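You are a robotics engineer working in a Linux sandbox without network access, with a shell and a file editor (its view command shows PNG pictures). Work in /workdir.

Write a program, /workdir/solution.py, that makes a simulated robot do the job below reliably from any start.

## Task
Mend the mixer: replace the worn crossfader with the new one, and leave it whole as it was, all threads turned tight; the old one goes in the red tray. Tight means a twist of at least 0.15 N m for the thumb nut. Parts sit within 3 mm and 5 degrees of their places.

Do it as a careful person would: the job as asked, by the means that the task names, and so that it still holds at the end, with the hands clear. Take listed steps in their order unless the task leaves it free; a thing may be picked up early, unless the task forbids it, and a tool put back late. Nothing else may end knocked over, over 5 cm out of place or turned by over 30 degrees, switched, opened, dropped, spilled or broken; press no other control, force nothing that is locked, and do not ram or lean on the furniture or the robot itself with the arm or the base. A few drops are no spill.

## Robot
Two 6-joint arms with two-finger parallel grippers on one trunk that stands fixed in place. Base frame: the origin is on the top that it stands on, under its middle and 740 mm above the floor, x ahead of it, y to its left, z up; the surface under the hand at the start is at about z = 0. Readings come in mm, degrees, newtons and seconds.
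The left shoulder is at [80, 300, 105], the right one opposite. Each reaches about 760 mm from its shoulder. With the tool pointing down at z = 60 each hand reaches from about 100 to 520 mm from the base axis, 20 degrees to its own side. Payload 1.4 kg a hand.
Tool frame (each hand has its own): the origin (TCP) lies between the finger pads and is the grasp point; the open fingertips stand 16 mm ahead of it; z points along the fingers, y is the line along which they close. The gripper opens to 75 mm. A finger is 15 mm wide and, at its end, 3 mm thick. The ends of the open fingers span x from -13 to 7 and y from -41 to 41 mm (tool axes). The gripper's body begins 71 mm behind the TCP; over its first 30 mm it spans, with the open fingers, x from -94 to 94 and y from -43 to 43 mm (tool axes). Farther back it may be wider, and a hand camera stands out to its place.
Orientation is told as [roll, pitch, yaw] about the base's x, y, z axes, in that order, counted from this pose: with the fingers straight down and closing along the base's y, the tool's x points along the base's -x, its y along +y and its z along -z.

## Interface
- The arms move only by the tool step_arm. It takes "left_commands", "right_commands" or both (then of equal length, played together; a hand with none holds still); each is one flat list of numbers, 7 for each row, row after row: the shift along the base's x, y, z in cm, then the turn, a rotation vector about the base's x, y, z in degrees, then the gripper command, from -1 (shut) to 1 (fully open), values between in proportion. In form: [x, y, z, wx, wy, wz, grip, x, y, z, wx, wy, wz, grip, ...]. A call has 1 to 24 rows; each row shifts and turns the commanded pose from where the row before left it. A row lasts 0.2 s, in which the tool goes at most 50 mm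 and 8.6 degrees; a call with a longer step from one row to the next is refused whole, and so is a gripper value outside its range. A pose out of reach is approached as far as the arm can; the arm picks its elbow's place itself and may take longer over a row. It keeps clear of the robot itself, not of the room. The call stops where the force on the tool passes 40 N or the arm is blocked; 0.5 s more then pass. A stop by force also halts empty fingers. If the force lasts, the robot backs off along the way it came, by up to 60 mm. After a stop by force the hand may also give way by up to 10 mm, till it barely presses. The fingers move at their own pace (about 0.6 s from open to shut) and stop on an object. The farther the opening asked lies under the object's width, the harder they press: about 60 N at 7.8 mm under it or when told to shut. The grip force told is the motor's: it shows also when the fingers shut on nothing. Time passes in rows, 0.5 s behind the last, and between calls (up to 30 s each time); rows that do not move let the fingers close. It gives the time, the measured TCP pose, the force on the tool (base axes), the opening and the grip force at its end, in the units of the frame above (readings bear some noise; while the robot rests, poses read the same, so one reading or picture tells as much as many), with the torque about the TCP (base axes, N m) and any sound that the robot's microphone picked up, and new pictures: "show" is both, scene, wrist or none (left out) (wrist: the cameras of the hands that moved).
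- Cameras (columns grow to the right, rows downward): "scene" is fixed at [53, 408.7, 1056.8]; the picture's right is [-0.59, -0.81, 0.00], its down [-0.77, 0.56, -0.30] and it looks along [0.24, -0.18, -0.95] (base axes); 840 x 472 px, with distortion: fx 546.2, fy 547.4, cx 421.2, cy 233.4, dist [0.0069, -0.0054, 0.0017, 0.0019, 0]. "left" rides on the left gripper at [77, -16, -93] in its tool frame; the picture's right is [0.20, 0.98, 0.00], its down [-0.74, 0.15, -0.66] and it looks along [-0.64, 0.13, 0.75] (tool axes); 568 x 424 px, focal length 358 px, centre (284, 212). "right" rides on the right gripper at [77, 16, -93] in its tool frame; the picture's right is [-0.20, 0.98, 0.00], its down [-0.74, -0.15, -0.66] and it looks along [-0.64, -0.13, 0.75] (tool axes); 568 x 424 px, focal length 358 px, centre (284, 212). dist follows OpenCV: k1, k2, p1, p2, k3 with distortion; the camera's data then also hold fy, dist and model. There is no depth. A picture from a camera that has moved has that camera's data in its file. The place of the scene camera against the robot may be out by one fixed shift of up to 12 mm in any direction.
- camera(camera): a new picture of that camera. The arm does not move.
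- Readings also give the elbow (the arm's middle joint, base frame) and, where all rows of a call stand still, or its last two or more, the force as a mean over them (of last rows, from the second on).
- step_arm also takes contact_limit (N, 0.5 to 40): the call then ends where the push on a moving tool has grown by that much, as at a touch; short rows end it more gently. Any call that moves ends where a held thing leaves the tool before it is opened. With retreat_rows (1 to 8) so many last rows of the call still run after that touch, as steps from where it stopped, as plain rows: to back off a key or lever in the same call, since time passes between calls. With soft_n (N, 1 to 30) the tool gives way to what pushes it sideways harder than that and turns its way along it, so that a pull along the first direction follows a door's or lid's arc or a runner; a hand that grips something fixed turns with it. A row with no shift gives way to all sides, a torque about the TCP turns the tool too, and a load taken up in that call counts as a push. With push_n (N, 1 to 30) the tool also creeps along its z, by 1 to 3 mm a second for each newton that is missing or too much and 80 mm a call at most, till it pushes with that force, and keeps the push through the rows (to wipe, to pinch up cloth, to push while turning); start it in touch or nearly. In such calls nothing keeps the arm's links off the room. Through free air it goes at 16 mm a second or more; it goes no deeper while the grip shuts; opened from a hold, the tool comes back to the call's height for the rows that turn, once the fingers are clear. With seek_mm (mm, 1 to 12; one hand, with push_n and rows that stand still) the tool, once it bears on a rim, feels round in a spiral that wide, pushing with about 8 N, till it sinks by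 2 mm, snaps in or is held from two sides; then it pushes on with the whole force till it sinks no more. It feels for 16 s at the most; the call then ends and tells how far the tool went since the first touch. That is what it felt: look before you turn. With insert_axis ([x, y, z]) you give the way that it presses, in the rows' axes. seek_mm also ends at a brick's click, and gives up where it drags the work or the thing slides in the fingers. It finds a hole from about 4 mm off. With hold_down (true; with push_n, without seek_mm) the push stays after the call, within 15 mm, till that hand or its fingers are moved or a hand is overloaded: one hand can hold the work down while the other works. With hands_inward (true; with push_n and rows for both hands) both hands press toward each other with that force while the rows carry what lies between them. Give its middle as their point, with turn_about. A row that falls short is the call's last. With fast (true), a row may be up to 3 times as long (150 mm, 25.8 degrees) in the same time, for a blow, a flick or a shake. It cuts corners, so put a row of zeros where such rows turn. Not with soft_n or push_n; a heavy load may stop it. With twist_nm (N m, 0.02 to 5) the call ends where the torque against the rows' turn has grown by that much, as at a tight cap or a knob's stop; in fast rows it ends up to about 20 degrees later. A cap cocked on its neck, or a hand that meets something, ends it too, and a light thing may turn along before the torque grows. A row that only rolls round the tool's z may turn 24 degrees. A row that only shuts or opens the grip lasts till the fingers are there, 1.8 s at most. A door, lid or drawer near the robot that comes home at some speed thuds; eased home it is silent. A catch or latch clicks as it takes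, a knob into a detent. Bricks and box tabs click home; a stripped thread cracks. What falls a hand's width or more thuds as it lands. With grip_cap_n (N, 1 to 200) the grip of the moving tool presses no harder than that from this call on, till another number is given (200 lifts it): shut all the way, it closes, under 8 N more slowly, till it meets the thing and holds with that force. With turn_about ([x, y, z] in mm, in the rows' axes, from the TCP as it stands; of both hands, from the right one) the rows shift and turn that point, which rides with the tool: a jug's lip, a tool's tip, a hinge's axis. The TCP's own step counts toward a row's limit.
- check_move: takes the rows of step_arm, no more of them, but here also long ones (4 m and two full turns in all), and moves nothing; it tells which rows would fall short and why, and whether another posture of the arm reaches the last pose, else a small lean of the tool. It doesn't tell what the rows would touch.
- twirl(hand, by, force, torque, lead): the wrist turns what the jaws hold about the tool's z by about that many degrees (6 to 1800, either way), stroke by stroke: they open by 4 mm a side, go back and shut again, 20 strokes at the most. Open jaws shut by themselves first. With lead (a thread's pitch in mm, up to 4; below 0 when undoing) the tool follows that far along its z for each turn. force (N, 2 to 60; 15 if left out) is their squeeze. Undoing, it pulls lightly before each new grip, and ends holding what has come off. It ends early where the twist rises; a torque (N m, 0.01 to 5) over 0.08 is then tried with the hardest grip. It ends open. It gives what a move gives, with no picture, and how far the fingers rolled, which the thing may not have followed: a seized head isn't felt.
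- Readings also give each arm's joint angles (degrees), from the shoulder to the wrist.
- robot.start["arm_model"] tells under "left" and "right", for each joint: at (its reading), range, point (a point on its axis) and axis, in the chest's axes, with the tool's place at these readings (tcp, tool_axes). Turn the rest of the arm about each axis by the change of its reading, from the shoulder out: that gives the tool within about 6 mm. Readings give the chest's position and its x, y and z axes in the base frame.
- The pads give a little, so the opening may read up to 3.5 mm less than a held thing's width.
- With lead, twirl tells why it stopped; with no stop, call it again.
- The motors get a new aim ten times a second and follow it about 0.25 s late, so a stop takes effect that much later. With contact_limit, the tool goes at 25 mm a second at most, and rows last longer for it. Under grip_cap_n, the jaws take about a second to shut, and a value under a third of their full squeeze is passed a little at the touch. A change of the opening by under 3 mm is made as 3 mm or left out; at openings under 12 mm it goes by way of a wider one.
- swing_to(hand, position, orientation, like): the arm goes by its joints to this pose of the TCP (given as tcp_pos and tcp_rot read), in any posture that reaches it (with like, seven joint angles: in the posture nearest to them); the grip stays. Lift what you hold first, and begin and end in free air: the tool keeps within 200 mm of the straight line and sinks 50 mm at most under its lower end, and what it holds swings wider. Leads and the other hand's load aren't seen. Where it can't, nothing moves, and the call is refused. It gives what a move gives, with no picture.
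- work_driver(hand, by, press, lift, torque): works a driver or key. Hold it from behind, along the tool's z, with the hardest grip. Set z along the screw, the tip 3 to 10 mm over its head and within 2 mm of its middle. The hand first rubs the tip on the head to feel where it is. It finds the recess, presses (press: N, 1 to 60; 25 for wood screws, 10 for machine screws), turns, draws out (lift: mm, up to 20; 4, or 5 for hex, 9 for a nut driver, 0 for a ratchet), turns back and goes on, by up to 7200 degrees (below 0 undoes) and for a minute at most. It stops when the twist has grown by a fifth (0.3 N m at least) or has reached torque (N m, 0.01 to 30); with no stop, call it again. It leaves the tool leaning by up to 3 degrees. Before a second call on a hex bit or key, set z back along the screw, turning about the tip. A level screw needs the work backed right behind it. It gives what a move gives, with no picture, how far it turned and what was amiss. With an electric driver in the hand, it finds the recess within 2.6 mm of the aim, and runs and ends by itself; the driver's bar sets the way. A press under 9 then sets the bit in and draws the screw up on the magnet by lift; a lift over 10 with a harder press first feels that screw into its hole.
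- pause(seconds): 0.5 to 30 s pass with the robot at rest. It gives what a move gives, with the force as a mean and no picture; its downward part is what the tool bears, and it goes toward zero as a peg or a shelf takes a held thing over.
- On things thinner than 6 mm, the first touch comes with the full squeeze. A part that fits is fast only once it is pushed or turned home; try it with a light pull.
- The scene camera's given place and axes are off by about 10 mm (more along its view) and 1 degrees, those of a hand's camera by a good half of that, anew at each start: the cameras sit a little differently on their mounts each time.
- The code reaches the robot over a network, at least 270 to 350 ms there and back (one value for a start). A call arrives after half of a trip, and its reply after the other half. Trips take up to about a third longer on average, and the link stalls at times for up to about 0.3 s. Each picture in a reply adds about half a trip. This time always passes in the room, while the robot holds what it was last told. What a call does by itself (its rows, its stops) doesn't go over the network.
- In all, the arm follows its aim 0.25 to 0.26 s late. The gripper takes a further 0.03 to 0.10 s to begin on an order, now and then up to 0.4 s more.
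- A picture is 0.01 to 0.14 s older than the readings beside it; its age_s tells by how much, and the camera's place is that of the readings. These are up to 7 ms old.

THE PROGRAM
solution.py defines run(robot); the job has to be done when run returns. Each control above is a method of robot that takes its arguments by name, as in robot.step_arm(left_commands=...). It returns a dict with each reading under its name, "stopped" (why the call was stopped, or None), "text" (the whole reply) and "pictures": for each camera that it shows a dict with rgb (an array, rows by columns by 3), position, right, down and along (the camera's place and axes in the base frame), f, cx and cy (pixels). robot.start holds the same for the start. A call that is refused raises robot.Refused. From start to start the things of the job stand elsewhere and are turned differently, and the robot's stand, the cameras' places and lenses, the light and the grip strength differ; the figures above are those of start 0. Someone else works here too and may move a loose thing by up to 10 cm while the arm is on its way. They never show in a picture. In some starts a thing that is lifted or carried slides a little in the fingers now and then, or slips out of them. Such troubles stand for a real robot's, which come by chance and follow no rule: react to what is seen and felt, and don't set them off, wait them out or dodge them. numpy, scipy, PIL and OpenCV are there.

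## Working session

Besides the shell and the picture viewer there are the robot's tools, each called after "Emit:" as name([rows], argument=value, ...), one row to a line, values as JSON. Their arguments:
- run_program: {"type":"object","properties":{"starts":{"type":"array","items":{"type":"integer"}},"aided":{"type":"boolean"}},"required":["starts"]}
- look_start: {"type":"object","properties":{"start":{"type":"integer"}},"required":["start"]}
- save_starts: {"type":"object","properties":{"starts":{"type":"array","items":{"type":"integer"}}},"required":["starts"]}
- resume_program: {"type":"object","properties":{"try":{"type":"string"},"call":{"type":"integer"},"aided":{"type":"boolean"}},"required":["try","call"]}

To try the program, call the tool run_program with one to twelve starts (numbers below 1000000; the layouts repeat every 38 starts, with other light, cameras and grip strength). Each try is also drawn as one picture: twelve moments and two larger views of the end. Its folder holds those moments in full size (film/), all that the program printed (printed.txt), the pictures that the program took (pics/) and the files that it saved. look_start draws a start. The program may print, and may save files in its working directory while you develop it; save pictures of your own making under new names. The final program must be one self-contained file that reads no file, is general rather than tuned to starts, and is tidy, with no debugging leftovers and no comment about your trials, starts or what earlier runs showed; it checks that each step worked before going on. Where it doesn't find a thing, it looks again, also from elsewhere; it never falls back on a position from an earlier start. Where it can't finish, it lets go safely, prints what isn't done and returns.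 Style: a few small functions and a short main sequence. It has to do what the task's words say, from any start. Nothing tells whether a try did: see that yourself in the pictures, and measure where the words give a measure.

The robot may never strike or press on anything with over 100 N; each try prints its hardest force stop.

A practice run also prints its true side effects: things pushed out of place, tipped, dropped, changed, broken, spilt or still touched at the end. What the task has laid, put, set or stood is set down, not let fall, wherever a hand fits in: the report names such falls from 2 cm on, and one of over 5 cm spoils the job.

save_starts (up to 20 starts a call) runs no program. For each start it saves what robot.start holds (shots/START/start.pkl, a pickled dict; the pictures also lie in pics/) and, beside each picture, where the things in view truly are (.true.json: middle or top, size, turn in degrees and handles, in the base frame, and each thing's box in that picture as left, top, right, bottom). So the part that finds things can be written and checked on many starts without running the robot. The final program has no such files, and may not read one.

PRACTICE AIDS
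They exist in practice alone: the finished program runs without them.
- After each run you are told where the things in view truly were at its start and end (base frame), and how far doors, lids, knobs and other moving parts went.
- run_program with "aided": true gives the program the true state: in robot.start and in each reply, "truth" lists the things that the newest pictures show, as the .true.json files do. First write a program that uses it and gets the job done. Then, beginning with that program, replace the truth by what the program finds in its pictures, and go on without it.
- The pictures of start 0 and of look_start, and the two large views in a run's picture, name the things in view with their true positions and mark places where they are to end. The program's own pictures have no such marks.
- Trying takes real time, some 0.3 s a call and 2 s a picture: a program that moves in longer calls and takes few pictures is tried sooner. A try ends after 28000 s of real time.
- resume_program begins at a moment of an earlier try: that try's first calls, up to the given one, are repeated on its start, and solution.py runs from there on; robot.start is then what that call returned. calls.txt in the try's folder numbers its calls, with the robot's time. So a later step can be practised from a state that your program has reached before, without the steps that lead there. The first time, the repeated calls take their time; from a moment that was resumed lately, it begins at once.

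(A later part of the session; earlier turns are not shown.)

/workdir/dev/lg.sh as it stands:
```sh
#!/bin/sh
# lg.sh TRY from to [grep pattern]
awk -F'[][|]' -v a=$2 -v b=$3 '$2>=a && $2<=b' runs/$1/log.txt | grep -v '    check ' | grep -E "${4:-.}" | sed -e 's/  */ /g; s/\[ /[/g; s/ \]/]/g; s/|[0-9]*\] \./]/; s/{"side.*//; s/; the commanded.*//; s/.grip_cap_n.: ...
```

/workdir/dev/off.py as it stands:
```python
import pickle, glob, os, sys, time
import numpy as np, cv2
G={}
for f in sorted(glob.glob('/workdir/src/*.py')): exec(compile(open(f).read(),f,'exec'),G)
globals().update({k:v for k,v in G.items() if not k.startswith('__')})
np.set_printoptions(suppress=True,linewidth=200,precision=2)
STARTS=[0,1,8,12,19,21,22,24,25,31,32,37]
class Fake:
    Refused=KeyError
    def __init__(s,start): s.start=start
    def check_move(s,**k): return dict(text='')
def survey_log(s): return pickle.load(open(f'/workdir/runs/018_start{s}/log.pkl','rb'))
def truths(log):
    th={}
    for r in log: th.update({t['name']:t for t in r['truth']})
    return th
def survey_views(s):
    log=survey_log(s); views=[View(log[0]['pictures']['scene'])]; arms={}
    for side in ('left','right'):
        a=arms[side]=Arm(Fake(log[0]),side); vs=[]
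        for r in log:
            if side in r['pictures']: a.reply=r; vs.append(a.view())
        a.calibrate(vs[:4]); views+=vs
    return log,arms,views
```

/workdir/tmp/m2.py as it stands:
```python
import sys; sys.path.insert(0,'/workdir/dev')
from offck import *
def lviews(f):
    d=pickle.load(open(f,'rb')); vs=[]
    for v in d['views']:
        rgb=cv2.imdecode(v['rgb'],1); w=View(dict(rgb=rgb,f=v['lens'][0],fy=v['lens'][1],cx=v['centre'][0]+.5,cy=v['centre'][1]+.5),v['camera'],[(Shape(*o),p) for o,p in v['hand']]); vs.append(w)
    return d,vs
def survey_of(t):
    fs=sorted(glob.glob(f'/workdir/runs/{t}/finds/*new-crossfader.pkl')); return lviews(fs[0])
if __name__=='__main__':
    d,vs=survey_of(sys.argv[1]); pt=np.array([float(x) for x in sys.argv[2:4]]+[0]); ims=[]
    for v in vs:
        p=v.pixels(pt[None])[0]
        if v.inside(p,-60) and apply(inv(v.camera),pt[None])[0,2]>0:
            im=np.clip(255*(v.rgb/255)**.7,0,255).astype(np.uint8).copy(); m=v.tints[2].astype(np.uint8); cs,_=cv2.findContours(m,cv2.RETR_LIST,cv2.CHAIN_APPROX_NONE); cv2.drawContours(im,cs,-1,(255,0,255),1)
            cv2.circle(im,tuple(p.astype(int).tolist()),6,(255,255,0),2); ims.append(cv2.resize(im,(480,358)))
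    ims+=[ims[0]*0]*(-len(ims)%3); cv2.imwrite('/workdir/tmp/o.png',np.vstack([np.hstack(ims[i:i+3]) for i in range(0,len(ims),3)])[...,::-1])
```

```bash
cd /workdir && cat src/40_arm.py src/55_bench.py
```

```text
# ---------------------------------------------------------------- the arms

SHOULDER, UPPER_ARM, FOREARM, WRIST_LINK, HAND = (20, 0, 105), 264, 252.2, 75, (44, 0, 164)
SHAKE = np.array([-0.5, 0.5, -0.5, 1, -1, -1])
MAST, STILL = np.array([-40, -5]), np.zeros(6)
FELL_SHORT = "a pose is out of reach"


class Arm:
    """An arm's reach, readings and moves. A posture lists its joints' angles from the base out."""

    def __init__(self, robot, side):
        self.robot, self.side, self.reply, self.opening, self.sounds = robot, side, robot.start, 75, ""
        foot = np.add(robot.start["arm_model"][side]["point"][0], robot.start["chest position"])
        self.base = pose(*foot[:2])
        self.inward = -np.sign(foot[1])
        swing = sorted((173 * self.inward, -148 * self.inward))
        self.limits = np.array([swing, (-88, 118), (10, 161), (-74, 101.5), (-88, 88), (-118, 118)]).T
        self.mount = inv(self.tool) @ camera_pose(robot.start["pictures"][side])
        self.aim, self.droop, self.residue, self.hitch = self.tool, STILL, STILL, None

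    def read(self, name):
        return self.reply[f"{self.side}_{name}"]

    @property
    def tool(self):
        return pose(*self.read("tcp_pos"), *self.read("tcp_rot")) @ DOWN

    def tool_at(self, posture):
        swing, shoulder, elbow, wrist, sway, roll = posture
        return (self.base @ pose(yaw=swing) @ pose(*SHOULDER, pitch=shoulder) @ pose(z=UPPER_ARM, pitch=elbow)
                @ pose(z=FOREARM, pitch=wrist) @ pose(z=WRIST_LINK, roll=sway) @ pose(yaw=roll) @ pose(*HAND))

    def posture(self, tools):
        wrists = inv(self.base) @ np.asarray(tools) @ inv(pose(*HAND))
        x, y, z = np.moveaxis(wrists[..., :3, 3], -1, 0)
        swing = np.arctan2(y, x)
        cos, sin = np.cos(swing)[..., None], np.sin(swing)[..., None]
        outward = cos * wrists[..., 0, :3] + sin * wrists[..., 1, :3]
        across = cos * wrists[..., 1, :3] - sin * wrists[..., 0, :3]
        pitch = np.arctan2(outward[..., 2], wrists[..., 2, 2]) % (2 * np.pi)
        far = np.hypot(x, y) - SHOULDER[0] - WRIST_LINK * np.sin(pitch)
        high = z - SHOULDER[2] - WRIST_LINK * np.cos(pitch)
        elbow = np.arccos(np.clip((far ** 2 + high ** 2 - UPPER_ARM ** 2 - FOREARM ** 2) / (2 * UPPER_ARM * FOREARM), -1, 1))
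        shoulder = np.arctan2(far, high) - np.arctan2(FOREARM * np.sin(elbow), UPPER_ARM + FOREARM * np.cos(elbow))
        sway, roll = np.arcsin(np.clip(-across[..., 2], -1, 1)), np.arctan2(across[..., 0], across[..., 1])
        return np.degrees(np.stack([swing, shoulder, elbow, pitch - shoulder - elbow, sway, roll], -1))

    def slack(self, tools):
        """How many degrees the joints have to spare at these poses; below 0 they are out of reach."""
        posture = self.posture(tools)
        return np.minimum(posture - self.limits[0], self.limits[1] - posture).min(-1)

    def passes_mast(self, tools):
        """Whether the forearm stays off the camera's mast at these poses."""
        wrists, mast = ((points[..., :2] - self.base[:2, 3]) @ (1, 1j) for points in ((tools @ inv(pose(*HAND)))[..., :3, 3], MAST))
        return np.abs(mast - wrists * np.clip((mast / wrists).real, 0, 1)) > 60

    def commands(self, steps):
        rows = [np.r_[step[:3] / 10, step[3:], self.opening / 37.5 - 1] for step in steps]
        return {f"{self.side}_commands": np.ravel(rows).tolist()}

    def reaches(self, path, onward=()):
        """Whether the rest of the robot lets the arm follow a path and go on through a few more poses."""
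        picks = np.unique(np.linspace(0, len(path) - 1, 24 - len(onward)).round().astype(int))
        steps = steps_along([self.tool, *np.array(path)[picks], *onward])
        try:
            return "would meet" not in self.robot.check_move(**self.commands(steps))["text"]
        except self.robot.Refused:
            return True

    def play(self, steps, look=False, **options):
        """Runs steps of shift and turn; tells whether they ran to their end.

        Rows count in tenths of a mm and of a degree, so what rounding leaves over is carried on.
        """
        sums = self.residue + np.cumsum(steps, 0)
        steps, self.residue = np.diff(sums.round(1), axis=0, prepend=0), sums[-1] - sums[-1].round(1)
        for first in range(0, len(steps), 24):
            part, show = steps[first:first + 24], "wrist" if look and first + 24 >= len(steps) else "none"
            try:
                self.reply = self.robot.step_arm(**self.commands(part), show=show, **options)
            except self.robot.Refused as refusal:
                raise Trouble(f"a move was refused ({refusal})")
            self.sounds += str(self.reply.get("heard"))
            self.hitch = self.reply["stopped"] or ("out of reach" in self.reply["text"] and FELL_SHORT)
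            self.aim = self.tool if self.hitch else reduce(stepped, part, self.aim)
            if self.hitch:
                return False
        return True

    def run(self, steps, look=False, **options):
        if not self.play(steps, look, **options):
            raise Trouble(self.hitch)

    def relax(self, lower=0):
        """Takes the aim back to where the tool is, or a little lower, so that it hardly presses."""
        self.play(split(step_between(self.aim, pose(z=-lower) @ stepped(self.tool, self.droop)), 8))

    def free_joints(self):
        """Takes a joint that is stuck at its end off it, by one small turn about the fingertips."""
        if self.slack(self.aim) < 0.5:
            turns = 5 * np.r_[np.eye(6)[3:], -np.eye(6)[3:]]
            self.play([max(turns, key=lambda turn: self.slack(stepped(self.aim, turn)))])

    def aims(self, postures):
        return [self.tool_at(posture) for posture in np.clip(postures, self.limits[0] + 0.5, self.limits[1] - 0.5)]

    def follow(self, path, look=False, settle=False, pace=35):
        """Moves through poses; settle ends with a fading shake, which takes the joints' friction out."""
        postures = self.posture(path) + self.posture(self.aim) - self.posture(self.tool)
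        steps = [row for step in steps_along([self.aim, *self.aims(postures)]) for row in split(step, pace)]
        if settle:
            shares = np.r_[0, np.linspace(1, 0, 9) * (-1) ** np.arange(9)]
            steps += steps_along(self.aims(postures[-1] + np.outer(shares, SHAKE)))
        self.run(steps + [STILL] * look, look)
        if settle:
            self.droop = step_between(self.tool, self.aim)

    def rise(self, height, pace=6):
        """Moves the aim up or down; tells how far the tool followed."""
        before = self.tool[2, 3]
        self.run(split(np.r_[0, 0, height, 0, 0, 0], pace))
        return self.tool[2, 3] - before

    def set_opening(self, opening, **options):
        self.opening = min(opening, 75)
        self.play([STILL], **options)

    def swept(self, start, goal):
        """The poses on the way from one pose to another when all joints turn evenly."""
        first, last = self.posture([start, goal])
        count = int(np.abs(last - first).max() / 5) + 2
        return [self.tool_at(posture) for posture in np.linspace(first, last, count)[1:]]

    def bearing(self, point):
        x, y, _ = apply(inv(self.base), point)
        return np.degrees(np.arctan2(y, x)), np.hypot(x, y)

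    def lookout(self, swing, radius=120):
        """A high pose near the arm's foot, with the camera looking outward."""
        return self.base @ pose(yaw=np.clip(swing, *self.limits[:, 0] * 0.95)) @ pose(radius, 0, 150) @ DOWN

    def scan(self, swings):
        """The views from lookouts at these swings toward the other arm."""
        views = []
        for swing in swings:
            self.follow(self.swept(self.tool, self.lookout(swing * self.inward)), look=True)
            views.append(self.view())
        return views

    def view(self):
        if self.side not in self.reply["pictures"]:
            self.play([STILL], look=True)
        hand = fingers(self.read("finger_gap")) + PALM
        return View(self.reply["pictures"][self.side], self.tool @ self.mount, [(hand, self.tool)])

    def calibrate(self, views):
        """Corrects the camera's mount by the open fingers, which stand out in the mean of these views."""
        mean = View({**self.robot.start["pictures"][self.side], "rgb": np.mean([v.rgb for v in views], 0)}, self.mount)
        trials = [fit(mean, fingers(75), pose(4 * k, 0, -5 * k), (5, 5, 5, 0.3, 0.3, 0.3), search=30) for k in (-1, 0, 1)]
        self.mount = inv(max(trials, key=lambda trial: trial[1])[0]) @ self.mount
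        for view in views:
            view.camera = view.hand[0][1] @ self.mount


def split(step, pace):
    count = int(max(norm(step[:3]) / pace, norm(step[3:]) / 8)) + 1
    return [step / count] * count


# ---------------------------------------------------------------- room on the bench

class Site(namedtuple("Site", "places bonus host grips", defaults=[()])):
    """Places to choose from, in the frame of the thing that hosts them, if any; and grips, if not the usual ones."""

    @property
    def frame(self):
        return self.host.place if self.host else UPRIGHT

    def thinned(self, most):
        if len(self.places) <= most:
            return self
        kept = np.random.default_rng(0).permutation(len(self.places))[:most]
        return self._replace(places=self.places[kept], bonus=self.bonus[kept])


def robot_parts(arm, other):
    """What one arm has to keep clear of: the camera's mast, its own foot and the other arm at rest."""
    mast = [Thing("mast", size, place=pose(*MAST)) for size in ((100, 100, 70), (50, 50, 800))]
    return mast + [Thing("foot", (80, 80, 135), place=arm.base), Thing("arm", (260, 120, 600), place=other.base @ pose(70))]


class Bench:
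    """Where the mat is free, and how far points are from what is known or may be in the way."""
    CORNER, CELL, COUNT = np.array([-600, -900]), 5, 360

    def __init__(self, views, things, fixtures):
        self.things, self.fixtures = things, fixtures
        known = [(thing.shape, thing.place) for thing in things]
        across, along = np.meshgrid(*[np.arange(self.COUNT) * self.CELL] * 2)
        self.cells = np.dstack([across + self.CORNER[0], along + self.CORNER[1], 0 * across])
        tally = np.zeros(across.shape)
        for view in views:
            ahead = apply(inv(view.camera), self.cells)[..., 2] > 0
            weight = 1 / (1 + (norm(self.cells[..., :2] - view.camera[:2, 3], axis=-1) / 250) ** 4) if view.hand else 0.04
            tally += ahead * weight * view.overhead(view.votes(MAT, known), pose(*self.CORNER), self.CELL, self.COUNT)
        under_part = np.min([thing.distance(self.cells) for thing in things if thing.seat is not None], 0) < 45
        mat = (cv2.medianBlur((tally > 0.05).astype(np.uint8), 3) > 0) | under_part
        beside = self.room(self.cells[..., None, :])
        self.mat, self.open = self.depth(mat), self.depth(mat | (beside < 50) | ((beside < 150) & (tally > -0.05)))

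    def depth(self, region):
        """How far each cell lies inside a region; below 0 outside it."""
        inside, outside = (cv2.distanceTransform(part.astype(np.uint8), cv2.DIST_L2, 5) for part in (region, ~region))
        return (inside - outside) * self.CELL

    def least(self, chart, points):
        cells = np.clip((points[..., :2] - self.CORNER) / self.CELL + 0.5, 0, self.COUNT - 1).astype(int)
        return chart[cells[..., 1], cells[..., 0]].min(-1)

    def room(self, points, skipped=()):
        return np.min([thing.distance(points).min(-1) for thing in self.things + self.fixtures if thing not in skipped], 0)

    def comfort(self, points, skipped=()):
        """Up to 25 for sets of points well clear of everything; below 0 where they may touch."""
        room = np.minimum(self.room(points, skipped) - 5, 25)
        return np.minimum(room, 5) + np.clip(room - 5, 0, 20) * 0.5 * (1 + np.clip(self.least(self.open, points) / 30, -1, 1))

    def under(self, thing):
        """The known thing that a thing lies or leans on, or None."""
        points = (thing.middle + 0.8 * (apply(thing.place, thing.points) - thing.middle)) * (1, 1, 0)
        hosts = [other for other in self.things if other is not thing and not other.small and other.size[1] >= thing.size[1]]
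        return next((other for other in hosts if other.distance(points + (0, 0, other.middle[2])).min() < -2), None)

    def spots(self, thing, rest, base, near, skipped):
        """The places on the mat around an arm's base at which a thing would lie well, best near a point.

        There is little room for the hand beside the mast, and for a broad thing to pass it.
        """
        cells = self.cells[::4, ::4][self.mat[::4, ::4] > thing.size.min() / 2 + 12]
        cells = cells[norm(cells - base[:3, 3], axis=1) < 480 + thing.size.max() / 3]
        places = np.tile([pose(yaw=yaw) @ rest for yaw in range(0, 360, 15)], (len(cells), 1, 1, 1))
        places[..., :3, 3] += cells[:, None]
        places = places.reshape(-1, 4, 4)
        points = apply(places, thing.points)
        margin = np.minimum(self.least(self.mat, points), self.room(points, [thing, skipped]) - 10)
        offsets = (places[:, :2, 3] - base[:2, 3]) @ (1, 1j)
        swings = np.abs(np.angle(offsets / ((near[:2] - base[:2, 3]) @ (1, 1j)), deg=True))
        handy = np.interp(np.abs(offsets), (100, 200, 380, 480), (0, 10, 10, 2)) - np.interp(swings, (50, 180), (0, 25))
        handy -= np.interp(norm(places[:, :2, 3] - MAST, axis=1) + thing.size[0] / 2, (170, 220), (40, 0))
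        handy -= np.interp(places[:, 0, 3], (0, 100), (thing.size[1] / 2, 0))
        bonus = np.interp(margin, (0, 10, 35), (-30, 10, 35)) + handy - 0.03 * norm(places[:, :2, 3] - near[:2], axis=1)
        return Site(places[margin > 0], bonus[margin > 0], None)
```

```bash
cd /workdir && W=170 sh dev/lg.sh 044_start171 490 660 | cut -c1-190 | head -120
```

```text
[496|1031] plan face plate w11.6 lean0 to [-160. 160. 0.] roll -104->86
[498] l 24 d [-100.2 -179.5 -24.3] [1.6 -32.2 -2.6] -> [79.7 120.7 125.3] [-0.4 -31.6 2.6] gap 30.0 F [0.3 -0.5 0.9] Tz -0.02 
[499] l 11 d [0. 0. -12.8] [0. 0. 0.] -> [79.6 121. 112.3] [0.1 -32.1 2.4] gap 30.0 F [0. 0.1 -1.2] Tz 0.02 PIC 
[499|1082] find face plate LOST 1 (array([106.8, 18. , 44.6]), 92, np.float64(0.84))
[499|1082] locate face plate at [106.8 18. 44.6] up [-0. -0.5 0.8] hd 92 truth []
[500] l 14 d [-9.1 -8.9 -35.9] [-1.9 -0.3 -0.4] -> [70.6 110.7 77.1] [-2.8 -32.3 3.7] gap 30.0 F [0.4 -0.6 -0.2] Tz -0.02 PIC 
[500|1086] track face plate True q=0.82 moved [-0.7 0.8 -0.1 0. 0.1 -0.1] miss [35.4 -91.9 -32.6]
[501] l 13 d [12.8 2.1 -21.9] [0.5 0. -0.2] -> [83.3 112.9 54.5] [-2.2 -32.2 3.] gap 30.0 F [-0.4 0. -0.3] Tz -0.02 PIC 
[501|1090] track face plate True q=0.73 moved [1.5 -0.3 0.5 -0.2 0. 0.2] miss [24.2 -94.4 -9.5]
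[502] l 11 d [1.3 -0.5 0.9] [-0.2 0. 0.3] -> [84.9 114.4 55.8] [-2. -32.3 3.2] gap 30.0 F [-0.4 0.2 -0.7] Tz 0.02 PIC 
[502|1093] track face plate True q=0.74 moved [0.6 0.1 -0.1 0.1 0. 0.1] miss [23.2 -95.8 -10.9]
[503] l 1 d [0. 0. 0.] [0. 0. 0.] -> [84.5 113.6 55.8] [-2.2 -32.3 3.2] gap 11.8 F [0. 1.5 0.3] Tz -0.05 {cap200} 
[504] l 6 d [0. -0.1 55.] [0. 0. 0.] -> [84.2 123.3 101.1] [2.3 -32.2 0.3] gap 11.8 F [1. 1.4 -4.2] Tz 0.08 
[506|1096] plan face plate w11.6 lean0 to [-160. 160. 0.] roll -101->86
[508] l 24 d [-94.2 11.1 114.4] [5.9 -22.3 -100.8] -> [9.8 129.1 220.] [5.9 -28.1 -80.6] gap 0.0 F [-0.1 0.4 -2.6] Tz 0.07 STOP stopped in row 21 (left hand): the held th
[508|1103] PRINT Trouble: stopped in row 21 (left hand): the held thing left the tool
[509] l 1 d [-0.3 -1.2 -0.2] [-0.2 0. 0.1] -> [10.2 128.3 219.7] [6. -28. -80.4] gap 0.0 F [1.2 1.2 -2.7] Tz 0.01 
[511] l 1 d [0. 0. 0.] [0. 0. 0.] -> [9.8 127.9 219.8] [5.9 -28.1 -80.4] gap 30.0 F [-1.1 -0.4 0.4] Tz 0.02 
[512] l 2 d [0. 0. 10.] [0. 0. 0.] -> [9.9 128.2 229.8] [5.8 -28.3 -80.4] gap 30.0 F [0.5 -0.7 -1.4] Tz 0.03 PIC 
[512|1106] find face plate LOST 1 None
[514] l 22 d [-26. 54.7 -79.8] [30.1 -0.7 -42.8] -> [-16.4 182.5 150.5] [0.1 -0.1 -123.2] gap 74.5 F [0.3 0.4 0.2] Tz 0.0 PIC 
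[514|1113] find face plate LOST 1 None
[516] l 18 d [36.7 4.1 -0.5] [0.6 1. 14.] -> [19.8 186.4 149.7] [0. 0.1 -109.2] gap 74.5 F [-1. -0.1 -0.1] Tz 0.02 PIC 
[516|1119] find face plate LOST 1 None
[518] l 22 d [-47.2 31.1 0.3] [-1.7 -2.4 -27.6] -> [-27.2 218.1 149.5] [-0.1 0. -136.8] gap 74.5 F [0.3 0.6 0.4] Tz 0.01 PIC 
[518|1127] find face plate LOST 1 None
[532] l 20 d [-63.8 -49.1 0.4] [0. -0.1 -2.3] -> [-90.8 169. 150.1] [0.1 0.1 -139.2] gap 74.5 F [0.1 0.9 0.7] Tz -0.01 PIC 
[532|1137] find face plate LOST 1 None
[534] l 24 d [144.5 11.2 0.] [0.7 2.4 46.2] -> [53.4 178.8 150.4] [0. -0.2 -92.8] gap 74.5 F [-0.3 -1.1 0.3] Tz 0.0 
[535] l 1 d [0. 0. 0.] [0. 0. 0.] -> [53.4 178.8 150.4] [0. -0.2 -92.8] gap 74.5 F [0.1 -0.9 -0.3] Tz -0.02 PIC 
[535|1144] find face plate LOST 1 None
[537] l 23 d [-7.5 -148.5 -0.2] [0.2 -0. -0.2] -> [46.2 28.6 148.7] [-1.1 -0.9 -93.6] gap 74.5 F [-0.6 0. 0.5] Tz 0.0 PIC 
[537|1151] find face plate LOST 1 None
[539] l 24 d [76.8 169. 1.7] [0.3 -1. 35.4] -> [123.7 198.1 150.9] [-0.2 -0.2 -58.3] gap 74.5 F [1.3 -1.1 1.6] Tz 0.0 
[540] l 4 d [0. 0.8 0.7] [0.5 -0.2 0.2] -> [123.2 198.5 150.9] [0. -0.1 -58.] gap 74.5 F [0.2 -0.8 0.3] Tz 0.0 PIC 
[540|1160] find face plate LOST 1 None
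[542] l 24 d [78.6 -128.4 -2.3] [0.1 0.1 0.] -> [202.5 70.2 149.2] [0. 0.2 -58.] gap 74.5 F [-0.6 -0.2 1.2] Tz -0.01 PIC 
[542|1167] find face plate LOST 1 None
[544] l 22 d [-33.2 182.7 1.6] [-0.2 -0.2 34.9] -> [168.5 253.4 150.3] [0.1 0.2 -22.9] gap 74.5 F [0. 0.2 -0.4] Tz -0.02 PIC 
[544|1174] find face plate LOST 1 None
[546] l 24 d [139.8 -59.5 -1.6] [-0.1 -0.1 -0.1] -> [308.1 193.6 148.9] [-0.1 0. -23.1] gap 74.5 F [0.3 -0.6 0.4] Tz 0.03 PIC 
[546|1180] find face plate LOST 1 None
[548] l 24 d [-339.1 3. 20.] [-4.3 -0.9 -109.9] -> [-31. 195.7 169.1] [0.1 -5.4 -132.8] gap 74.5 F [-0.1 -2. 1.2] Tz 0.02 
[549] l 17 d [-14. 44.6 -17.5] [2.2 -4.7 -20.] -> [-44.8 241.2 151.4] [-0.1 -0.1 -153.1] gap 74.5 F [0.1 -0.8 2.1] Tz -0.01 PIC 
[549|1190] find face plate LOST 1 None
[551] l 23 d [-138. -59.7 -3.] [-0.1 -0.1 0.1] -> [-181.7 182.7 148.8] [0.1 0.1 -152.9] gap 74.5 F [1.3 0.7 -0.6] Tz -0.05 PIC 
[551|1197] find face plate LOST 1 None
[553] l 21 d [127.2 83.1 3.4] [0.1 0.1 -11.4] -> [-55.7 264.9 152.8] [0.1 -0.3 -164.6] gap 74.5 F [0.4 0. -0.4] Tz -0.04 PIC 
[553|1203] find face plate LOST 1 None
[555] l 16 d [0.1 2.6 -2.8] [0.1 -0.2 0.2] -> [-55.4 267. 149.4] [0. 0.1 -164.] gap 74.5 F [-0.5 0.3 0.1] Tz 0.02 PIC 
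[555|1207] find face plate LOST 1 None
[555|1207] PRINT Trouble: the face plate is not to be seen.
[556] l 1 d [0. 0. 0.] [0. 0. 0.] -> [-55.4 267. 149.4] [0. 0.1 -164.] gap 74.5 F [0.4 0.6 -0.1] Tz -0.02 
[558] l 2 d [0. 0. 0.] [0. 0. 0.] -> [-55.4 267. 149.4] [0. 0.1 -164.] gap 74.5 F [-0.4 -0.6 -0.1] Tz 0.01 PIC 
[560] l 24 d [37.4 -84.4 0.7] [0.1 -0.3 41.1] -> [-18. 183.8 150.2] [-0.1 0.1 -123.2] gap 74.5 F [-0.1 0.3 0.] Tz 0.0 
[561] l 3 d [-0.5 -0.3 -0.4] [-0.1 0.4 -0.1] -> [-18.3 183. 150.] [-0.2 0. -123.2] gap 74.5 F [-0.7 0.6 -0.8] Tz 0.02 PIC 
[561|1218] find face plate LOST 1 None
[563] l 18 d [38.7 3.3 0.2] [0.3 0.7 14.] -> [20.1 186.2 149.9] [0.2 -0.1 -109.3] gap 74.5 F [-0.4 0. 0.4] Tz -0.02 PIC 
[563|1223] find face plate LOST 1 None
[565] l 22 d [-46.7 31.4 0.1] [-1.4 -2.3 -27.5] -> [-26. 217.6 149.5] [0. 0.1 -136.9] gap 74.5 F [0.8 0.2 0.2] Tz 0.01 PIC 
[565|1230] find face plate LOST 1 None
[579] l 20 d [-66.4 -47. -0.4] [0. 0.1 -2.2] -> [-93.4 170.6 149.] [0. 0. -138.8] gap 74.5 F [-1.1 -1.1 -0.4] Tz -0.01 PIC 
[579|1239] find face plate LOST 1 None
[581] l 24 d [145.6 7.5 0.2] [-0.9 1.2 45.3] -> [52.5 176.6 149.8] [-0.6 -1. -93.2] gap 74.5 F [-0.7 -0.6 0.2] Tz 0.01 
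[582] l 8 d [1. 1.7 1.5] [0.8 -0.9 0.5] -> [53.7 180.4 151.4] [0. 0.2 -93.3] gap 74.5 F [0.5 0.2 -0.6] Tz -0.03 PIC 
[582|1248] find face plate LOST 1 None
[584] l 23 d [-10.1 -150.1 -2.4] [-0.2 -0. 0.3] -> [44.3 29.2 157.5] [-0.2 -0.6 -92.8] gap 74.5 F [0.5 0.6 0.7] Tz -0.02 PIC [('left hand out of reach, approached as far 
[584|1252] PRINT Trouble: a pose is out of reach.
[585] l 1 d [-0.2 1.4 0.7] [0.7 -1. 0.8] -> [44.3 30.1 156.5] [0.3 -0.1 -92.2] gap 74.5 F [-0.2 -1.4 1.2] Tz -0.02 
[587] l 2 d [0. 0.1 9.9] [0. 0. 0.] -> [43.7 30.9 165.2] [0.2 -0.1 -92.3] gap 74.5 F [0.8 -2. 0.5] Tz 0.0 PIC 
[590] l 24 d [-60.9 150.7 -15.2] [-0.3 0.7 -31.1] -> [-17.5 180.6 151.] [-0.2 -0.2 -123.4] gap 74.5 F [0.2 0. -0.3] Tz 0.03 
[591] l 6 d [1.1 0.8 0.9] [0.2 -0.9 0.4] -> [-16.2 181.6 151.2] [0.2 0.3 -123.2] gap 74.5 F [0.1 0. 0.] Tz 0.01 PIC 
[591|1263] find face plate LOST 1 None
[593] l 18 d [36.5 5.1 -1.2] [0.2 1.2 13.9] -> [20.2 186.9 149.5] [0. 0. -109.2] gap 74.5 F [0.6 0. -0.1] Tz 0.02 PIC 
[593|1268] find face plate LOST 1 None
[595] l 22 d [-47.6 30.5 0.5] [-1.5 -2.4 -27.6] -> [-27.1 217.4 150.5] [-0.1 0. -136.7] gap 74.5 F [0.3 -0.1 0.] Tz -0.03 PIC 
[595|1275] find face plate LOST 1 None
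[609] l 20 d [-64.4 -48.1 -0.5] [-0.1 -0.1 -2.4] -> [-91.4 169.5 149.1] [0.2 0.2 -139.1] gap 74.5 F [1.1 0.5 -0.2] Tz -0.02 PIC 
[609|1284] find face plate LOST 1 None
[611] l 24 d [145. 10.9 0.6] [0.7 2.6 46.1] -> [53.4 181. 150.5] [-0.1 0.1 -93.1] gap 74.5 F [-0.1 -0.2 -0.8] Tz 0.01 
[612] l 1 d [0. 0. 0.] [0. 0. 0.] -> [53.5 180.8 150.4] [-0.1 0. -93.1] gap 74.5 F [0.1 0.1 0.1] Tz 0.03 PIC 
[612|1292] find face plate LOST 1 None
[614] l 23 d [-8. -150.7 -0.2] [-0.1 -0.1 0.1] -> [45.4 27.5 149.3] [-1.2 -1.2 -93.5] gap 74.5 F [0.4 0.4 0.4] Tz 0.04 PIC 
[614|1298] find face plate LOST 1 None
[616] l 24 d [77.9 170.7 1.] [0.6 -1.2 35.3] -> [124.6 197.4 151.8] [-0.2 -0.8 -58.1] gap 74.5 F [-0.7 -0.9 0.8] Tz 0.0 
[617] l 4 d [0.3 0.4 0.5] [0.4 -0.2 0.2] -> [124.5 197.7 151.4] [0.1 -0.4 -58.1] gap 74.5 F [0.3 0.1 0.4] Tz -0.05 PIC 
[617|1307] find face plate LOST 1 None
[619] l 24 d [76.9 -128.1 -2.5] [0.4 0.2 0.1] -> [200.9 70.1 149.8] [0. -0.1 -57.9] gap 74.5 F [-0.6 0.2 -0.7] Tz 0.01 PIC 
[619|1314] find face plate LOST 1 None
[621] l 22 d [-31.5 183.2 1.8] [0. 0. 34.9] -> [169.5 252.9 150.6] [0. -0.2 -22.8] gap 74.5 F [-0.1 -0.1 -0.6] Tz 0.0 PIC 
[621|1320] find face plate LOST 1 None
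[623] l 24 d [138.9 -59.4 -3.2] [0.1 0.2 -0.2] -> [308.1 193.2 147.5] [0.1 0.2 -23.2] gap 74.5 F [-0.1 -0.9 0.6] Tz 0.02 PIC 
[623|1326] find face plate LOST 1 None
[625] l 24 d [-338.3 2. 22.1] [-4.5 -0.8 -109.9] -> [-29.9 192.7 169.5] [0.1 -5.2 -132.4] gap 74.5 F [0.6 0.7 -0.2] Tz 0.03 
[626] l 17 d [-15.1 44. -17.7] [2. -4.5 -20.] -> [-45.3 239.3 152.7] [-0.1 -0.5 -152.9] gap 74.5 F [0.2 0.1 1.4] Tz -0.02 PIC 
[626|1337] find face plate LOST 1 None
[628] l 23 d [-138.2 -56.5 -4.9] [0.1 -0.4 -0.1] -> [-184. 183.8 147.3] [-0.1 0. -153.] gap 74.5 F [-0.1 -0.4 -0.2] Tz 0.04 PIC 
[628|1344] find face plate LOST 1 None
[630] l 21 d [128.6 80.6 4.6] [-0.2 0.2 -11.3] -> [-55.4 264. 151.6] [0.2 -0.3 -164.4] gap 74.5 F [-0.2 -0.6 0.7] Tz 0.03 PIC 
[630|1349] find face plate LOST 1 None
[632] l 17 d [-0.2 3.5 -1.6] [0.3 -0.2 0.] -> [-54.7 267.4 149.7] [0. 0. -164.4] gap 74.5 F [0. 0.5 0.4] Tz -0.02 PIC 
[632|1354] find face plate LOST 1 None
[632|1354] PRINT Trouble: the face plate is not to be seen.
[634] l 24 d [169.8 -69.7 10.3] [-1.4 5.9 104.6] -> [113.7 198.4 159.9] [-0.1 -5.6 -60.5] gap 74.5 F [-0.6 -1.8 0.2] Tz 0.01 
[635] l 24 d [64.4 96.4 -10.] [0.2 6. 59.8] -> [179.4 293.7 150.5] [0. 0. 0.] gap 74.5 F [0.7 -0.5 1.3] Tz -0.04 
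[636] l 1 d [0. 0. 0.] [0. 0. 0.] -> [179.4 293.8 150.4] [0. 0. 0.] gap 74.5 F [0.9 -0.1 0.] Tz -0.01 PIC 
[636|1367] PRINT Not done: lift off the face plate, scrap the worn crossfader, press on the new crossfader, lay on the face plate, screw on the left nut, screw on the rig
[636|1367] END cpu 222
```

```bash
cd /workdir && W=170 sh dev/lg.sh 044_start171 325 498 | cut -c1-170 | grep -v 'find face plate LOST 1 None' | head -120; grep -n 'PRINT' runs/044_start171/log.txt | cut -c1-160
```

```text
[325] l 24 d [-118.7 24.9 48.1] [-2.2 -11.6 -103.] -> [41.3 180.6 152.4] [-0.2 -0.6 -98.4] gap 22.4 F [1.6 -0.3 -0.4] Tz 0.03 
[326] l 24 d [35.9 -43.1 -79.8] [5.6 -9.6 -80.5] -> [75. 138. 73.] [0.6 8.9 -179.8] gap 22.4 F [-0.9 0.3 -0.3] Tz 0.01 
[327] l 6 d [1.1 0.9 1.5] [0.3 -0.7 0.3] -> [76.4 139.7 73.5] [0.3 9.7 -179.5] gap 22.4 F [0.3 0. 0.8] Tz -0.01 PIC 
[327|921] inspect right nut q=0.54 moved [-0.2 0. -0. 0. 0. 0.]
[328] l 12 d [0.9 0.2 -33.6] [0.3 -0.4 -0.5] -> [77.8 140.4 40.] [0.1 10.1 179.9] gap 22.4 F [0.2 -0.1 0.3] Tz 0.0 
[329] l 1 d [0. 0. -5.] [0. 0. 0.] -> [77.1 139.6 35.9] [0.3 10. 179.9] gap 22.4 F [-0.5 0.3 0.4] Tz 0.03 
[330] l 1 d [0. 0. -5.] [0.1 0. 0.] -> [77.3 140.2 31.6] [0.3 10. 179.9] gap 22.4 F [-0.3 -1.2 0.4] Tz 0.03 
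[331] l 1 d [0. 0. -5.] [0.2 -0.1 0.1] -> [77.1 140.1 26.1] [-0.1 10.2 179.7] gap 22.4 F [0.4 -0.3 1.3] Tz -0.01 
[332] l 1 d [0. 0. -5.] [-0.2 0.1 0.1] -> [77.4 140. 22.8] [0.1 10.1 -179.9] gap 22.4 F [-0.4 0.4 3.5] Tz -0.01 
[333] l 1 d [0. 0. -5.] [0. 0. -0.2] -> [77.1 139.8 22.7] [0.2 10.2 -180.] gap 22.4 F [-0.6 0.9 7.1] Tz -0.05 
[334] l 1 d [0. 0. -5.] [0.1 0. 0.] -> [77.5 139.9 22.5] [0.2 10.3 -179.9] gap 22.4 F [-2.7 2.3 13.] Tz -0.03 
[335] l 2 d [-0.3 -0.5 9.5] [-0.3 -0.2 0.1] -> [77.9 140. 22.9] [0.1 10.4 -179.9] gap 22.4 F [-2. 0.9 2.5] Tz 0.02 
[336] l 1 d [0. 0. 0.] [0. 0. 0.] -> [77.6 139.6 21.6] [0.4 10.3 -179.9] gap 41.4 F [-0.2 0.5 1.] Tz 0.01 
[337] l 6 d [-0.2 -0.5 49.9] [0. 0. 0.] -> [77.9 140.4 67.4] [-0.2 10.5 180.] gap 41.4 F [1.1 -0.2 -1.2] Tz -0.05 PIC 
[337|935] find right nut 1 (array([80. , 140.6, 3.1]), 0, np.float64(1.0))
[337|935] locate right nut at [80. 140.6 3.1] up [-0. -0. 1.] hd 0 truth []
[339|935] STEP 6 lift_off face plate 
[341|935] plan face plate w11.6 lean0 to [-140. 160. 0.] roll 18->103
[343] l 24 d [66.4 -32.9 73.2] [-8.4 10.4 89.6] -> [142.5 107.3 143.1] [-0.4 -1.4 -90.7] gap 29.4 F [-0.4 2.3 -0.9] Tz -0.04 
[344] l 13 d [4.6 -2. 0.6] [-0.3 0.5 4.2] -> [147.7 104.3 143.5] [-1.4 -1.9 -86.] gap 29.4 F [-0.3 -0.5 0.3] Tz -0.02 PIC 
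[344|951] track face plate True q=0.76 moved [-2.8 -3.5 -0.4 -0.1 0.1 -0.] miss [90.7 12.3 -87.4]
[345] l 14 d [-1.6 -2. -37.7] [0.3 0.1 0.2] -> [146.8 102.3 105.3] [-1.4 -1.6 -85.7] gap 29.4 F [-0.6 1. 0.5] Tz -0.01 PIC 
[345|955] track face plate True q=0.78 moved [-0.1 0.1 -0.4 -0. 0.1 -0.2] miss [91.5 14.4 -49.6]
[346] l 13 d [-1.3 -0.4 -24.8] [0. 0.2 -0.4] -> [145.7 101.5 81.] [-1.4 -1.7 -86.1] gap 29.4 F [-0.3 -0.2 -0.4] Tz 0.01 PIC 
[346|958] track face plate True q=0.75 moved [0.3 0.6 -0.2 0. 0. -0.1] miss [92.9 15.8 -25.5]
[347] l 11 d [-0. 1.2 -0.5] [0.1 0.2 0.] -> [145.4 103. 80.] [-1.9 -1.4 -86.2] gap 29.4 F [0.6 -0.3 0.2] Tz -0.04 PIC 
[347|962] track face plate True q=0.74 moved [0.2 0.1 0.1 0. 0.1 0.1] miss [93.4 14.4 -24.4]
[348] l 1 d [0. 0. 0.] [0. 0. 0.] -> [145.6 102.9 80.] [-1.8 -1.4 -86.3] gap 11.8 F [-0.9 -0.5 -0.9] Tz 0.02 {cap200} 
[349] l 6 d [0. 0.1 55.] [0. 0. 0.] -> [143.1 104.3 129.2] [-3. -0.7 -86.4] gap 11.8 F [0. 0.6 -2.9] Tz 0.0 
[350|965] plan face plate w11.6 lean0 to [-140. 160. 0.] roll 18->103
[352] l 24 d [-126.3 45.6 56.] [-14.5 -10.8 -103.1] -> [42.6 152.5 190.6] [11.9 0.2 178.7] gap 11.8 F [7.1 -3.7 -0.1] Tz 1.11 
[353] l 24 d [-70. 40.1 -112.5] [-2.9 -19.8 -62.5] -> [-36.8 194.8 173.2] [14.2 4.6 106.6] gap 0.0 F [0.4 -1.1 1.7] Tz 0.0 STOP stopped in row 15 (left hand): the held th
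[353|976] PRINT Trouble: stopped in row 15 (left hand): the held thing left the tool
[354] l 1 d [0.2 0.3 0.3] [0. -0.1 0.1] -> [-36.6 194.6 172.7] [14.2 4.6 106.8] gap 0.0 F [-0.2 0.7 -1.2] Tz 0.03 
[356] l 1 d [0. 0. 0.] [0. 0. 0.] -> [-36.2 195.1 172.4] [14. 4.6 106.7] gap 30.0 F [-0.1 -0.5 -0.8] Tz 0.04 
[357] l 2 d [0. 0. 0.] [0. 0. 0.] -> [-36.2 195.1 172.4] [14. 4.6 106.7] gap 30.0 F [0.5 -0.1 -1.] Tz -0.01 PIC 
[359] l 24 d [-1. 31.4 -16.2] [22.7 2.2 109.1] -> [-36.5 227.1 156.9] [0.1 -3.2 -143.4] gap 74.5 F [2.8 1.3 -0.9] Tz -0.01 
[360] l 12 d [-2.1 -1.6 -6.4] [1.8 -2.4 0.] -> [-40.1 225.2 150.9] [0. -0.2 -142.9] gap 74.5 F [0.4 0.2 0.1] Tz 0.0 PIC 
[362] l 19 d [25.9 -19.4 -0.9] [0.1 -0.2 14.7] -> [-14.2 205.9 149.8] [0. 0.1 -128.4] gap 74.5 F [0.6 0.2 0.4] Tz -0.02 PIC 
[364] l 20 d [-37.1 48.1 0.2] [-0.1 0.1 -29.2] -> [-50.8 253.2 150.3] [0.1 0.1 -157.4] gap 74.5 F [-0.3 -0.5 -0.1] Tz 0.0 PIC 
[366] l 24 d [2.9 -102.7 -0.2] [0.1 0.2 31.7] -> [-48.3 150.9 150.3] [0. -0.1 -125.6] gap 74.5 F [0.1 0.2 1.2] Tz 0.05 
[367] l 1 d [0. 0. 0.] [0. 0. 0.] -> [-48.3 150.9 150.3] [0. -0.1 -125.6] gap 74.5 F [0.1 -0.7 -0.4] Tz -0.01 PIC 
[367|1009] find face plate LOST 1 (array([103.3, 26.8, 39.2]), 93, np.float64(0.85))
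[367|1009] locate face plate at [103.3 26.8 39.2] up [-0. -0.5 0.8] hd 93 truth []
[375] l 24 d [207.4 82.2 -0.4] [0.1 -0.1 91.7] -> [158.5 233.6 148.9] [0. 0.4 -34.5] gap 74.5 F [-0.5 -1. -0.1] Tz 0.01 
[376] l 20 d [20.4 66.9 0.] [0. 0. 33.9] -> [180.2 300.2 149.5] [-0.1 -0.1 -0.1] gap 74.5 F [0.6 0.6 0.6] Tz -0.01 PIC 
[496|1031] plan face plate w11.6 lean0 to [-160. 160. 0.] roll -104->86
[498] l 24 d [-100.2 -179.5 -24.3] [1.6 -32.2 -2.6] -> [79.7 120.7 125.3] [-0.4 -31.6 2.6] gap 30.0 F [0.3 -0.5 0.9] Tz -0.02 
104:[100|194] PRINT Trouble: stopped in row 5 (left hand): the held thing left the tool; the commanded pose is now the measured one.
376:[353|976] PRINT Trouble: stopped in row 15 (left hand): the held thing left the tool; the commanded pose is now the measured one.
522:[508|1103] PRINT Trouble: stopped in row 21 (left hand): the held thing left the tool; the commanded pose is now the measured one.
570:[555|1207] PRINT Trouble: the face plate is not to be seen.
598:[584|1252] PRINT Trouble: a pose is out of reach.
646:[632|1354] PRINT Trouble: the face plate is not to be seen.
650:[636|1367] PRINT Not done: lift off the face plate, scrap the worn crossfader, press on the new crossfader, lay on the face plate, screw on the left nut, sc
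```

View /workdir/runs/044_start171/film.png

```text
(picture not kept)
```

```bash
cd /workdir && cat tmp/m8.py; echo ------; cat tmp/t7.py; echo ------; cat tmp/t5.py; echo -----; cat dev/offck.py; grep -n ' plan \| STEP ' runs/044_start171/log.txt | cut -c1-140 | head -40
```

```text
import sys; sys.path.insert(0,'/workdir/tmp')
from m2 import *
from m1 import mapimg
def fresh(t):
    d,vs=survey_of(t); h,he,tray,f=ck(t,0)
    for x in (h,he): x.bench=Bench(vs,x.bench.things,x.bench.fixtures)
    return h,he,tray,f,d
Hand.rest=lambda s:None
def dry(t):
    h,he,tray,f,d=fresh(t); m=h.mixer; out=[]; t0=time.time()
    for k in range(5):
        if f.place[2,2]>.9 and h.choose(f,h.seats(f)): break
        try: w,site=way_to_stand(h,f,k>0); c=w.choose(f,site)
        except Trouble: c=None
        if not c: out.append('NOWAY fader'); break
        f.place=c[1]; f.place=f.levelled; out.append(f"{w.arm.side[0]}{c[0].lean}>{c[1][:2,3].round()}")
    for p in m.caps+m.nuts+[m.plate]:
        c=h.choose(p,h.spots(p))
        if not c: out.append('NOWAY '+p.name); continue
        m.parts.remove(p); p.place=c[1]; h.bench.things.append(p); out.append(f"{p.name[:6]} {c[0].lean}{'/%d'%c[0].stroke if c[0].stroke else ''}" + (f" margin {h.bench.room(apply(p.place,p.points),[p]):.0f}/{h.bench.least(h.bench.mat,apply(p.place,p.points)):.0f}" if p is m.plate else ''))
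    for p in [f,m.plate]+m.nuts+m.caps:
        if not h.choose(p,h.seats(p)): out.append('NOBACK '+p.name)
    print(t,round(time.time()-t0),' '.join(out).replace('. ',' ').replace('.]',']'))
    im,P=mapimg(h,1)
    for th in d['truth']:
        if 'centre' in th and not any(k in th['name'] for k in('mixer','plate','nut','cap','fader','tray')):
            cv2.polylines(im,[np.array([P(x) for x in apply(pose(*th['centre'],yaw=th['yaw']),oblong(0,0,0,*th['size'][:2]))])],True,(255,0,255),1)
    im=np.rot90(im[20:340,30:280].transpose(1,0,2),2).copy(); cv2.putText(im,t[9:],(4,14),0,.5,(255,255,255),1); return im
if __name__=='__main__':
    from multiprocessing import Pool
    ims=Pool(2).map(dry,sys.argv[1:]); ims+=[ims[0]*0]*(-len(ims)%4); cv2.imwrite('/workdir/tmp/o.png',np.vstack([np.hstack(ims[i:i+4]) for i in range(0,len(ims),4)]))
------
import sys; sys.path.insert(0,'/workdir/tmp')
from m8 import *
h,he,tray,f,d=fresh(sys.argv[1]); p=h.mixer.plate
f.place=pose(-178,122,yaw=45)
site=h.spots(p)
for name,k in (('front',site.places[:,0,3]>100),('behind',site.places[:,0,3]<=100)):
    s=Site(site.places[k],site.bonus[k],None); r=[]
    for g in p.grips:
        sc=h.rate(p,s,g); r.append((round(sc.max()+h.ease(p,g)),round(h.ease(p,g)),g.lean,s.places[sc.argmax()][:2,3].round().tolist(),round(s.bonus[sc.argmax()]),h.tools(p,Site(s.places[sc.argmax()][None],0,None),g)[0,0,:2,3].round().tolist()) if sc.max()+h.ease(p,g)>-np.inf else (-999,))
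    print(name,k.sum(),sorted(r,reverse=True)[:3])
im,P=mapimg(h,2); cv2.imwrite('/workdir/tmp/o.png',np.rot90(im[40:680,60:560].transpose(1,0,2),2).copy())
------
import sys; sys.path.insert(0,'/workdir/dev')
from offck import *
hand,helper,tray,fader=ck('043_start108',9)
plate=hand.mixer.plate; arm=hand.arm
g=hand.best(plate,hand.seats(plate))[0]
print(g.pose.round(1), plate.place[:3,3])
arm.reply=dict(arm.reply); arm.reply['left_tcp_pos']=[-140.8,207.7,79.3]; arm.reply['left_tcp_rot']=[-1.5,.5,-60.1]; arm.opening=0
hand.as_taken=inv(g.pose); hand.grip=g; hand.hold(plate)
goal=hand.above(hand.mixer.place@plate.seat@g.pose,50)
load=apply(hand.in_hand,plate.points); points=np.r_[hand_points(0),load]
out=[]
for height in (108,145):
    first,last=hand.climb(arm.tool,points,height),hand.climb(goal,points,height)[::-1]
    swings=arm.posture([arm.tool,goal])[:,0]
    for radius,roll in ((None,0),(230,0),(175,0),(170,20),(170,-20),(120,0),(200,0),(200,20),(200,-20),(170,40),(170,-40),(145,20),(145,-20),(145,40),(145,-40)):
        stops=first+[arm.lookout(s,radius)@pose(yaw=roll) for s in swings if radius]+last
        path=np.array([stops[0]]+[st for a,b in zip(stops,stops[1:]) for st in arm.swept(a,b)])
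        off=norm(apply(inv(arm.base)@path,load)[...,:2],axis=-1).min(-1)-60
        c=hand.bench.comfort(apply(path,points)); comfort=np.minimum(c,off)
        out.append((comfort.min()+comfort.mean()-.1*len(path),height,radius,roll,off.min(),c.min(),norm(path[:,:2,3]-(-40,0),axis=1).min(),norm((path@inv(pose(*HAND)))[:,:2,3]-(-40,0),axis=1).min()))
for o in sorted(out,key=lambda o:-o[0]): print([round(float(x)) if x is not None else None for x in o])
-----
"""offline checkpoint loader: hand, helper, tray, fader = ck(TRY, step)"""
import sys; sys.path.insert(0,'/workdir/dev')
from off import *
def ck(t,k):
    d=pickle.load(open(f'/workdir/runs/{t}/ck{k:02d}.pkl','rb')); robot=Fake(pickle.load(open('/workdir/shots/0/start.pkl','rb')))
    arms=[Arm(robot,s) for s in (d['side'],'left' if d['side']=='right' else 'right')]
    mixer,tray,fader=Mixer(),red_tray(),crossfader("new crossfader",BLUE,BLUE); al=[mixer,tray,fader,mixer.fader,mixer.plate,*mixer.nuts,*mixer.caps]
    for th,p,r in zip(al,d['places'],d['raised']): th.place,th.raised=p,r
    things=[al[i] for i in d['loose']]; mixer.parts=[al[i] for i in d['parts']]; hands=[]
    for a,b,h in zip(arms,arms[::-1],d['hands']):
        a.mount=h['mount']; bench=Bench.__new__(Bench); bench.things,bench.fixtures=things,robot_parts(a,b); xx,yy=np.meshgrid(*[np.arange(360)*5]*2); bench.cells=np.dstack([xx-600,yy-900,0*xx]); bench.mat,bench.open=h['mat'].astype(np.float32),h['open'].astype(np.float32)
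        hands.append(Hand(a,bench,mixer))
    hands[0].helper,hands[1].helper=hands[::-1]
    for th,l in zip(al,d.get("lost",[])): th.lost=l
    return hands[0],hands[1],tray,fader
def why(h,th,g,site=None):
    site=site or h.site_of(th); tools=h.tools(th,site,g); sl=[h.arm.slack(pose(z=l)@tools).min() for l in (0,20,45,75)]; pts=apply(tools,hand_points(g.opening))
    return f"w{g.width} lean{g.lean} slack {np.round(sl)} down {tools[0,0,2,2]:.2f} room {h.bench.room(pts,[th,site.host]).min():.0f} body {h.bench.room(pts[...,16:,:],[th]).min():.0f} low {pts[...,4:,2].min():.0f} rate {h.rate(th,site,g)[0]:.0f}"
23:[19|74] STEP 0 stand_up new crossfader {"side": "left", "tcp": [183.7, 188.8, 151.3]}
62:[66|89] plan new crossfader w21.4 lean0 to [209. 280.  10.] roll -32->-76
75:[75|141] plan new crossfader w21.4 lean0 to [209. 280.  10.] roll -32->-76
91:[92|164] plan new crossfader w7.8 lean30 to [279.2 322.9   2.8] roll -2->107
110:[110|198] plan new crossfader w7.8 lean30 to [357.  300.    2.8] roll 3->0
123:[119|234] plan new crossfader w7.8 lean30 to [357.  300.    2.8] roll 3->0
138:[133|256] STEP 1 pull_off left cap {"side": "left", "tcp": [367.1, 300.5, 92.2]}
139:[135|256] plan left cap w23.4 lean0 to [300. 320.   0.] roll 37->4
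152:[145|289] plan left cap w23.4 lean0 to [300. 320.   0.] roll 37->4
168:[160|310] STEP 2 pull_off right cap {"side": "left", "tcp": [299.7, 319.5, 63.5]}
169:[162|310] plan right cap w13.5 lean0 to [240. 260.   0.] roll -52->-10
181:[172|341] plan right cap w13.5 lean0 to [240. 260.   0.] roll -52->-10
197:[187|365] STEP 3 pull_off red cap {"side": "left", "tcp": [238.8, 259.7, 65.7]}
198:[189|365] plan red cap w13.5 lean0 to [420. 180.   0.] roll 40->38
209:[198|401] plan red cap w13.5 lean0 to [420. 180.   0.] roll 40->38
224:[212|422] STEP 4 unscrew left nut {"side": "left", "tcp": [421.1, 179.4, 62.6]}
225:[214|422] plan left nut w23.4 lean0 to [240. 320.   0.] roll -26->5
276:[260|654] plan left nut w23.4 lean0 to [240. 320.   0.] roll -26->5
293:[276|678] STEP 5 unscrew right nut {"side": "left", "tcp": [240.2, 319.7, 61.8]}
294:[278|678] plan right nut w23.4 lean10 to [ 80. 140.   0.] roll -41->71
343:[323|907] plan right nut w23.4 lean10 to [ 80. 140.   0.] roll -41->71
360:[339|935] STEP 6 lift_off face plate {"side": "left", "tcp": [77.9, 140.4, 67.4]}
361:[341|935] plan face plate w11.6 lean0 to [-140.  160.    0.] roll 18->103
373:[350|965] plan face plate w11.6 lean0 to [-140.  160.    0.] roll 18->103
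504:[496|1031] plan face plate w11.6 lean0 to [-160.  160.    0.] roll -104->86
519:[506|1096] plan face plate w11.6 lean0 to [-160.  160.    0.] roll -101->86
```

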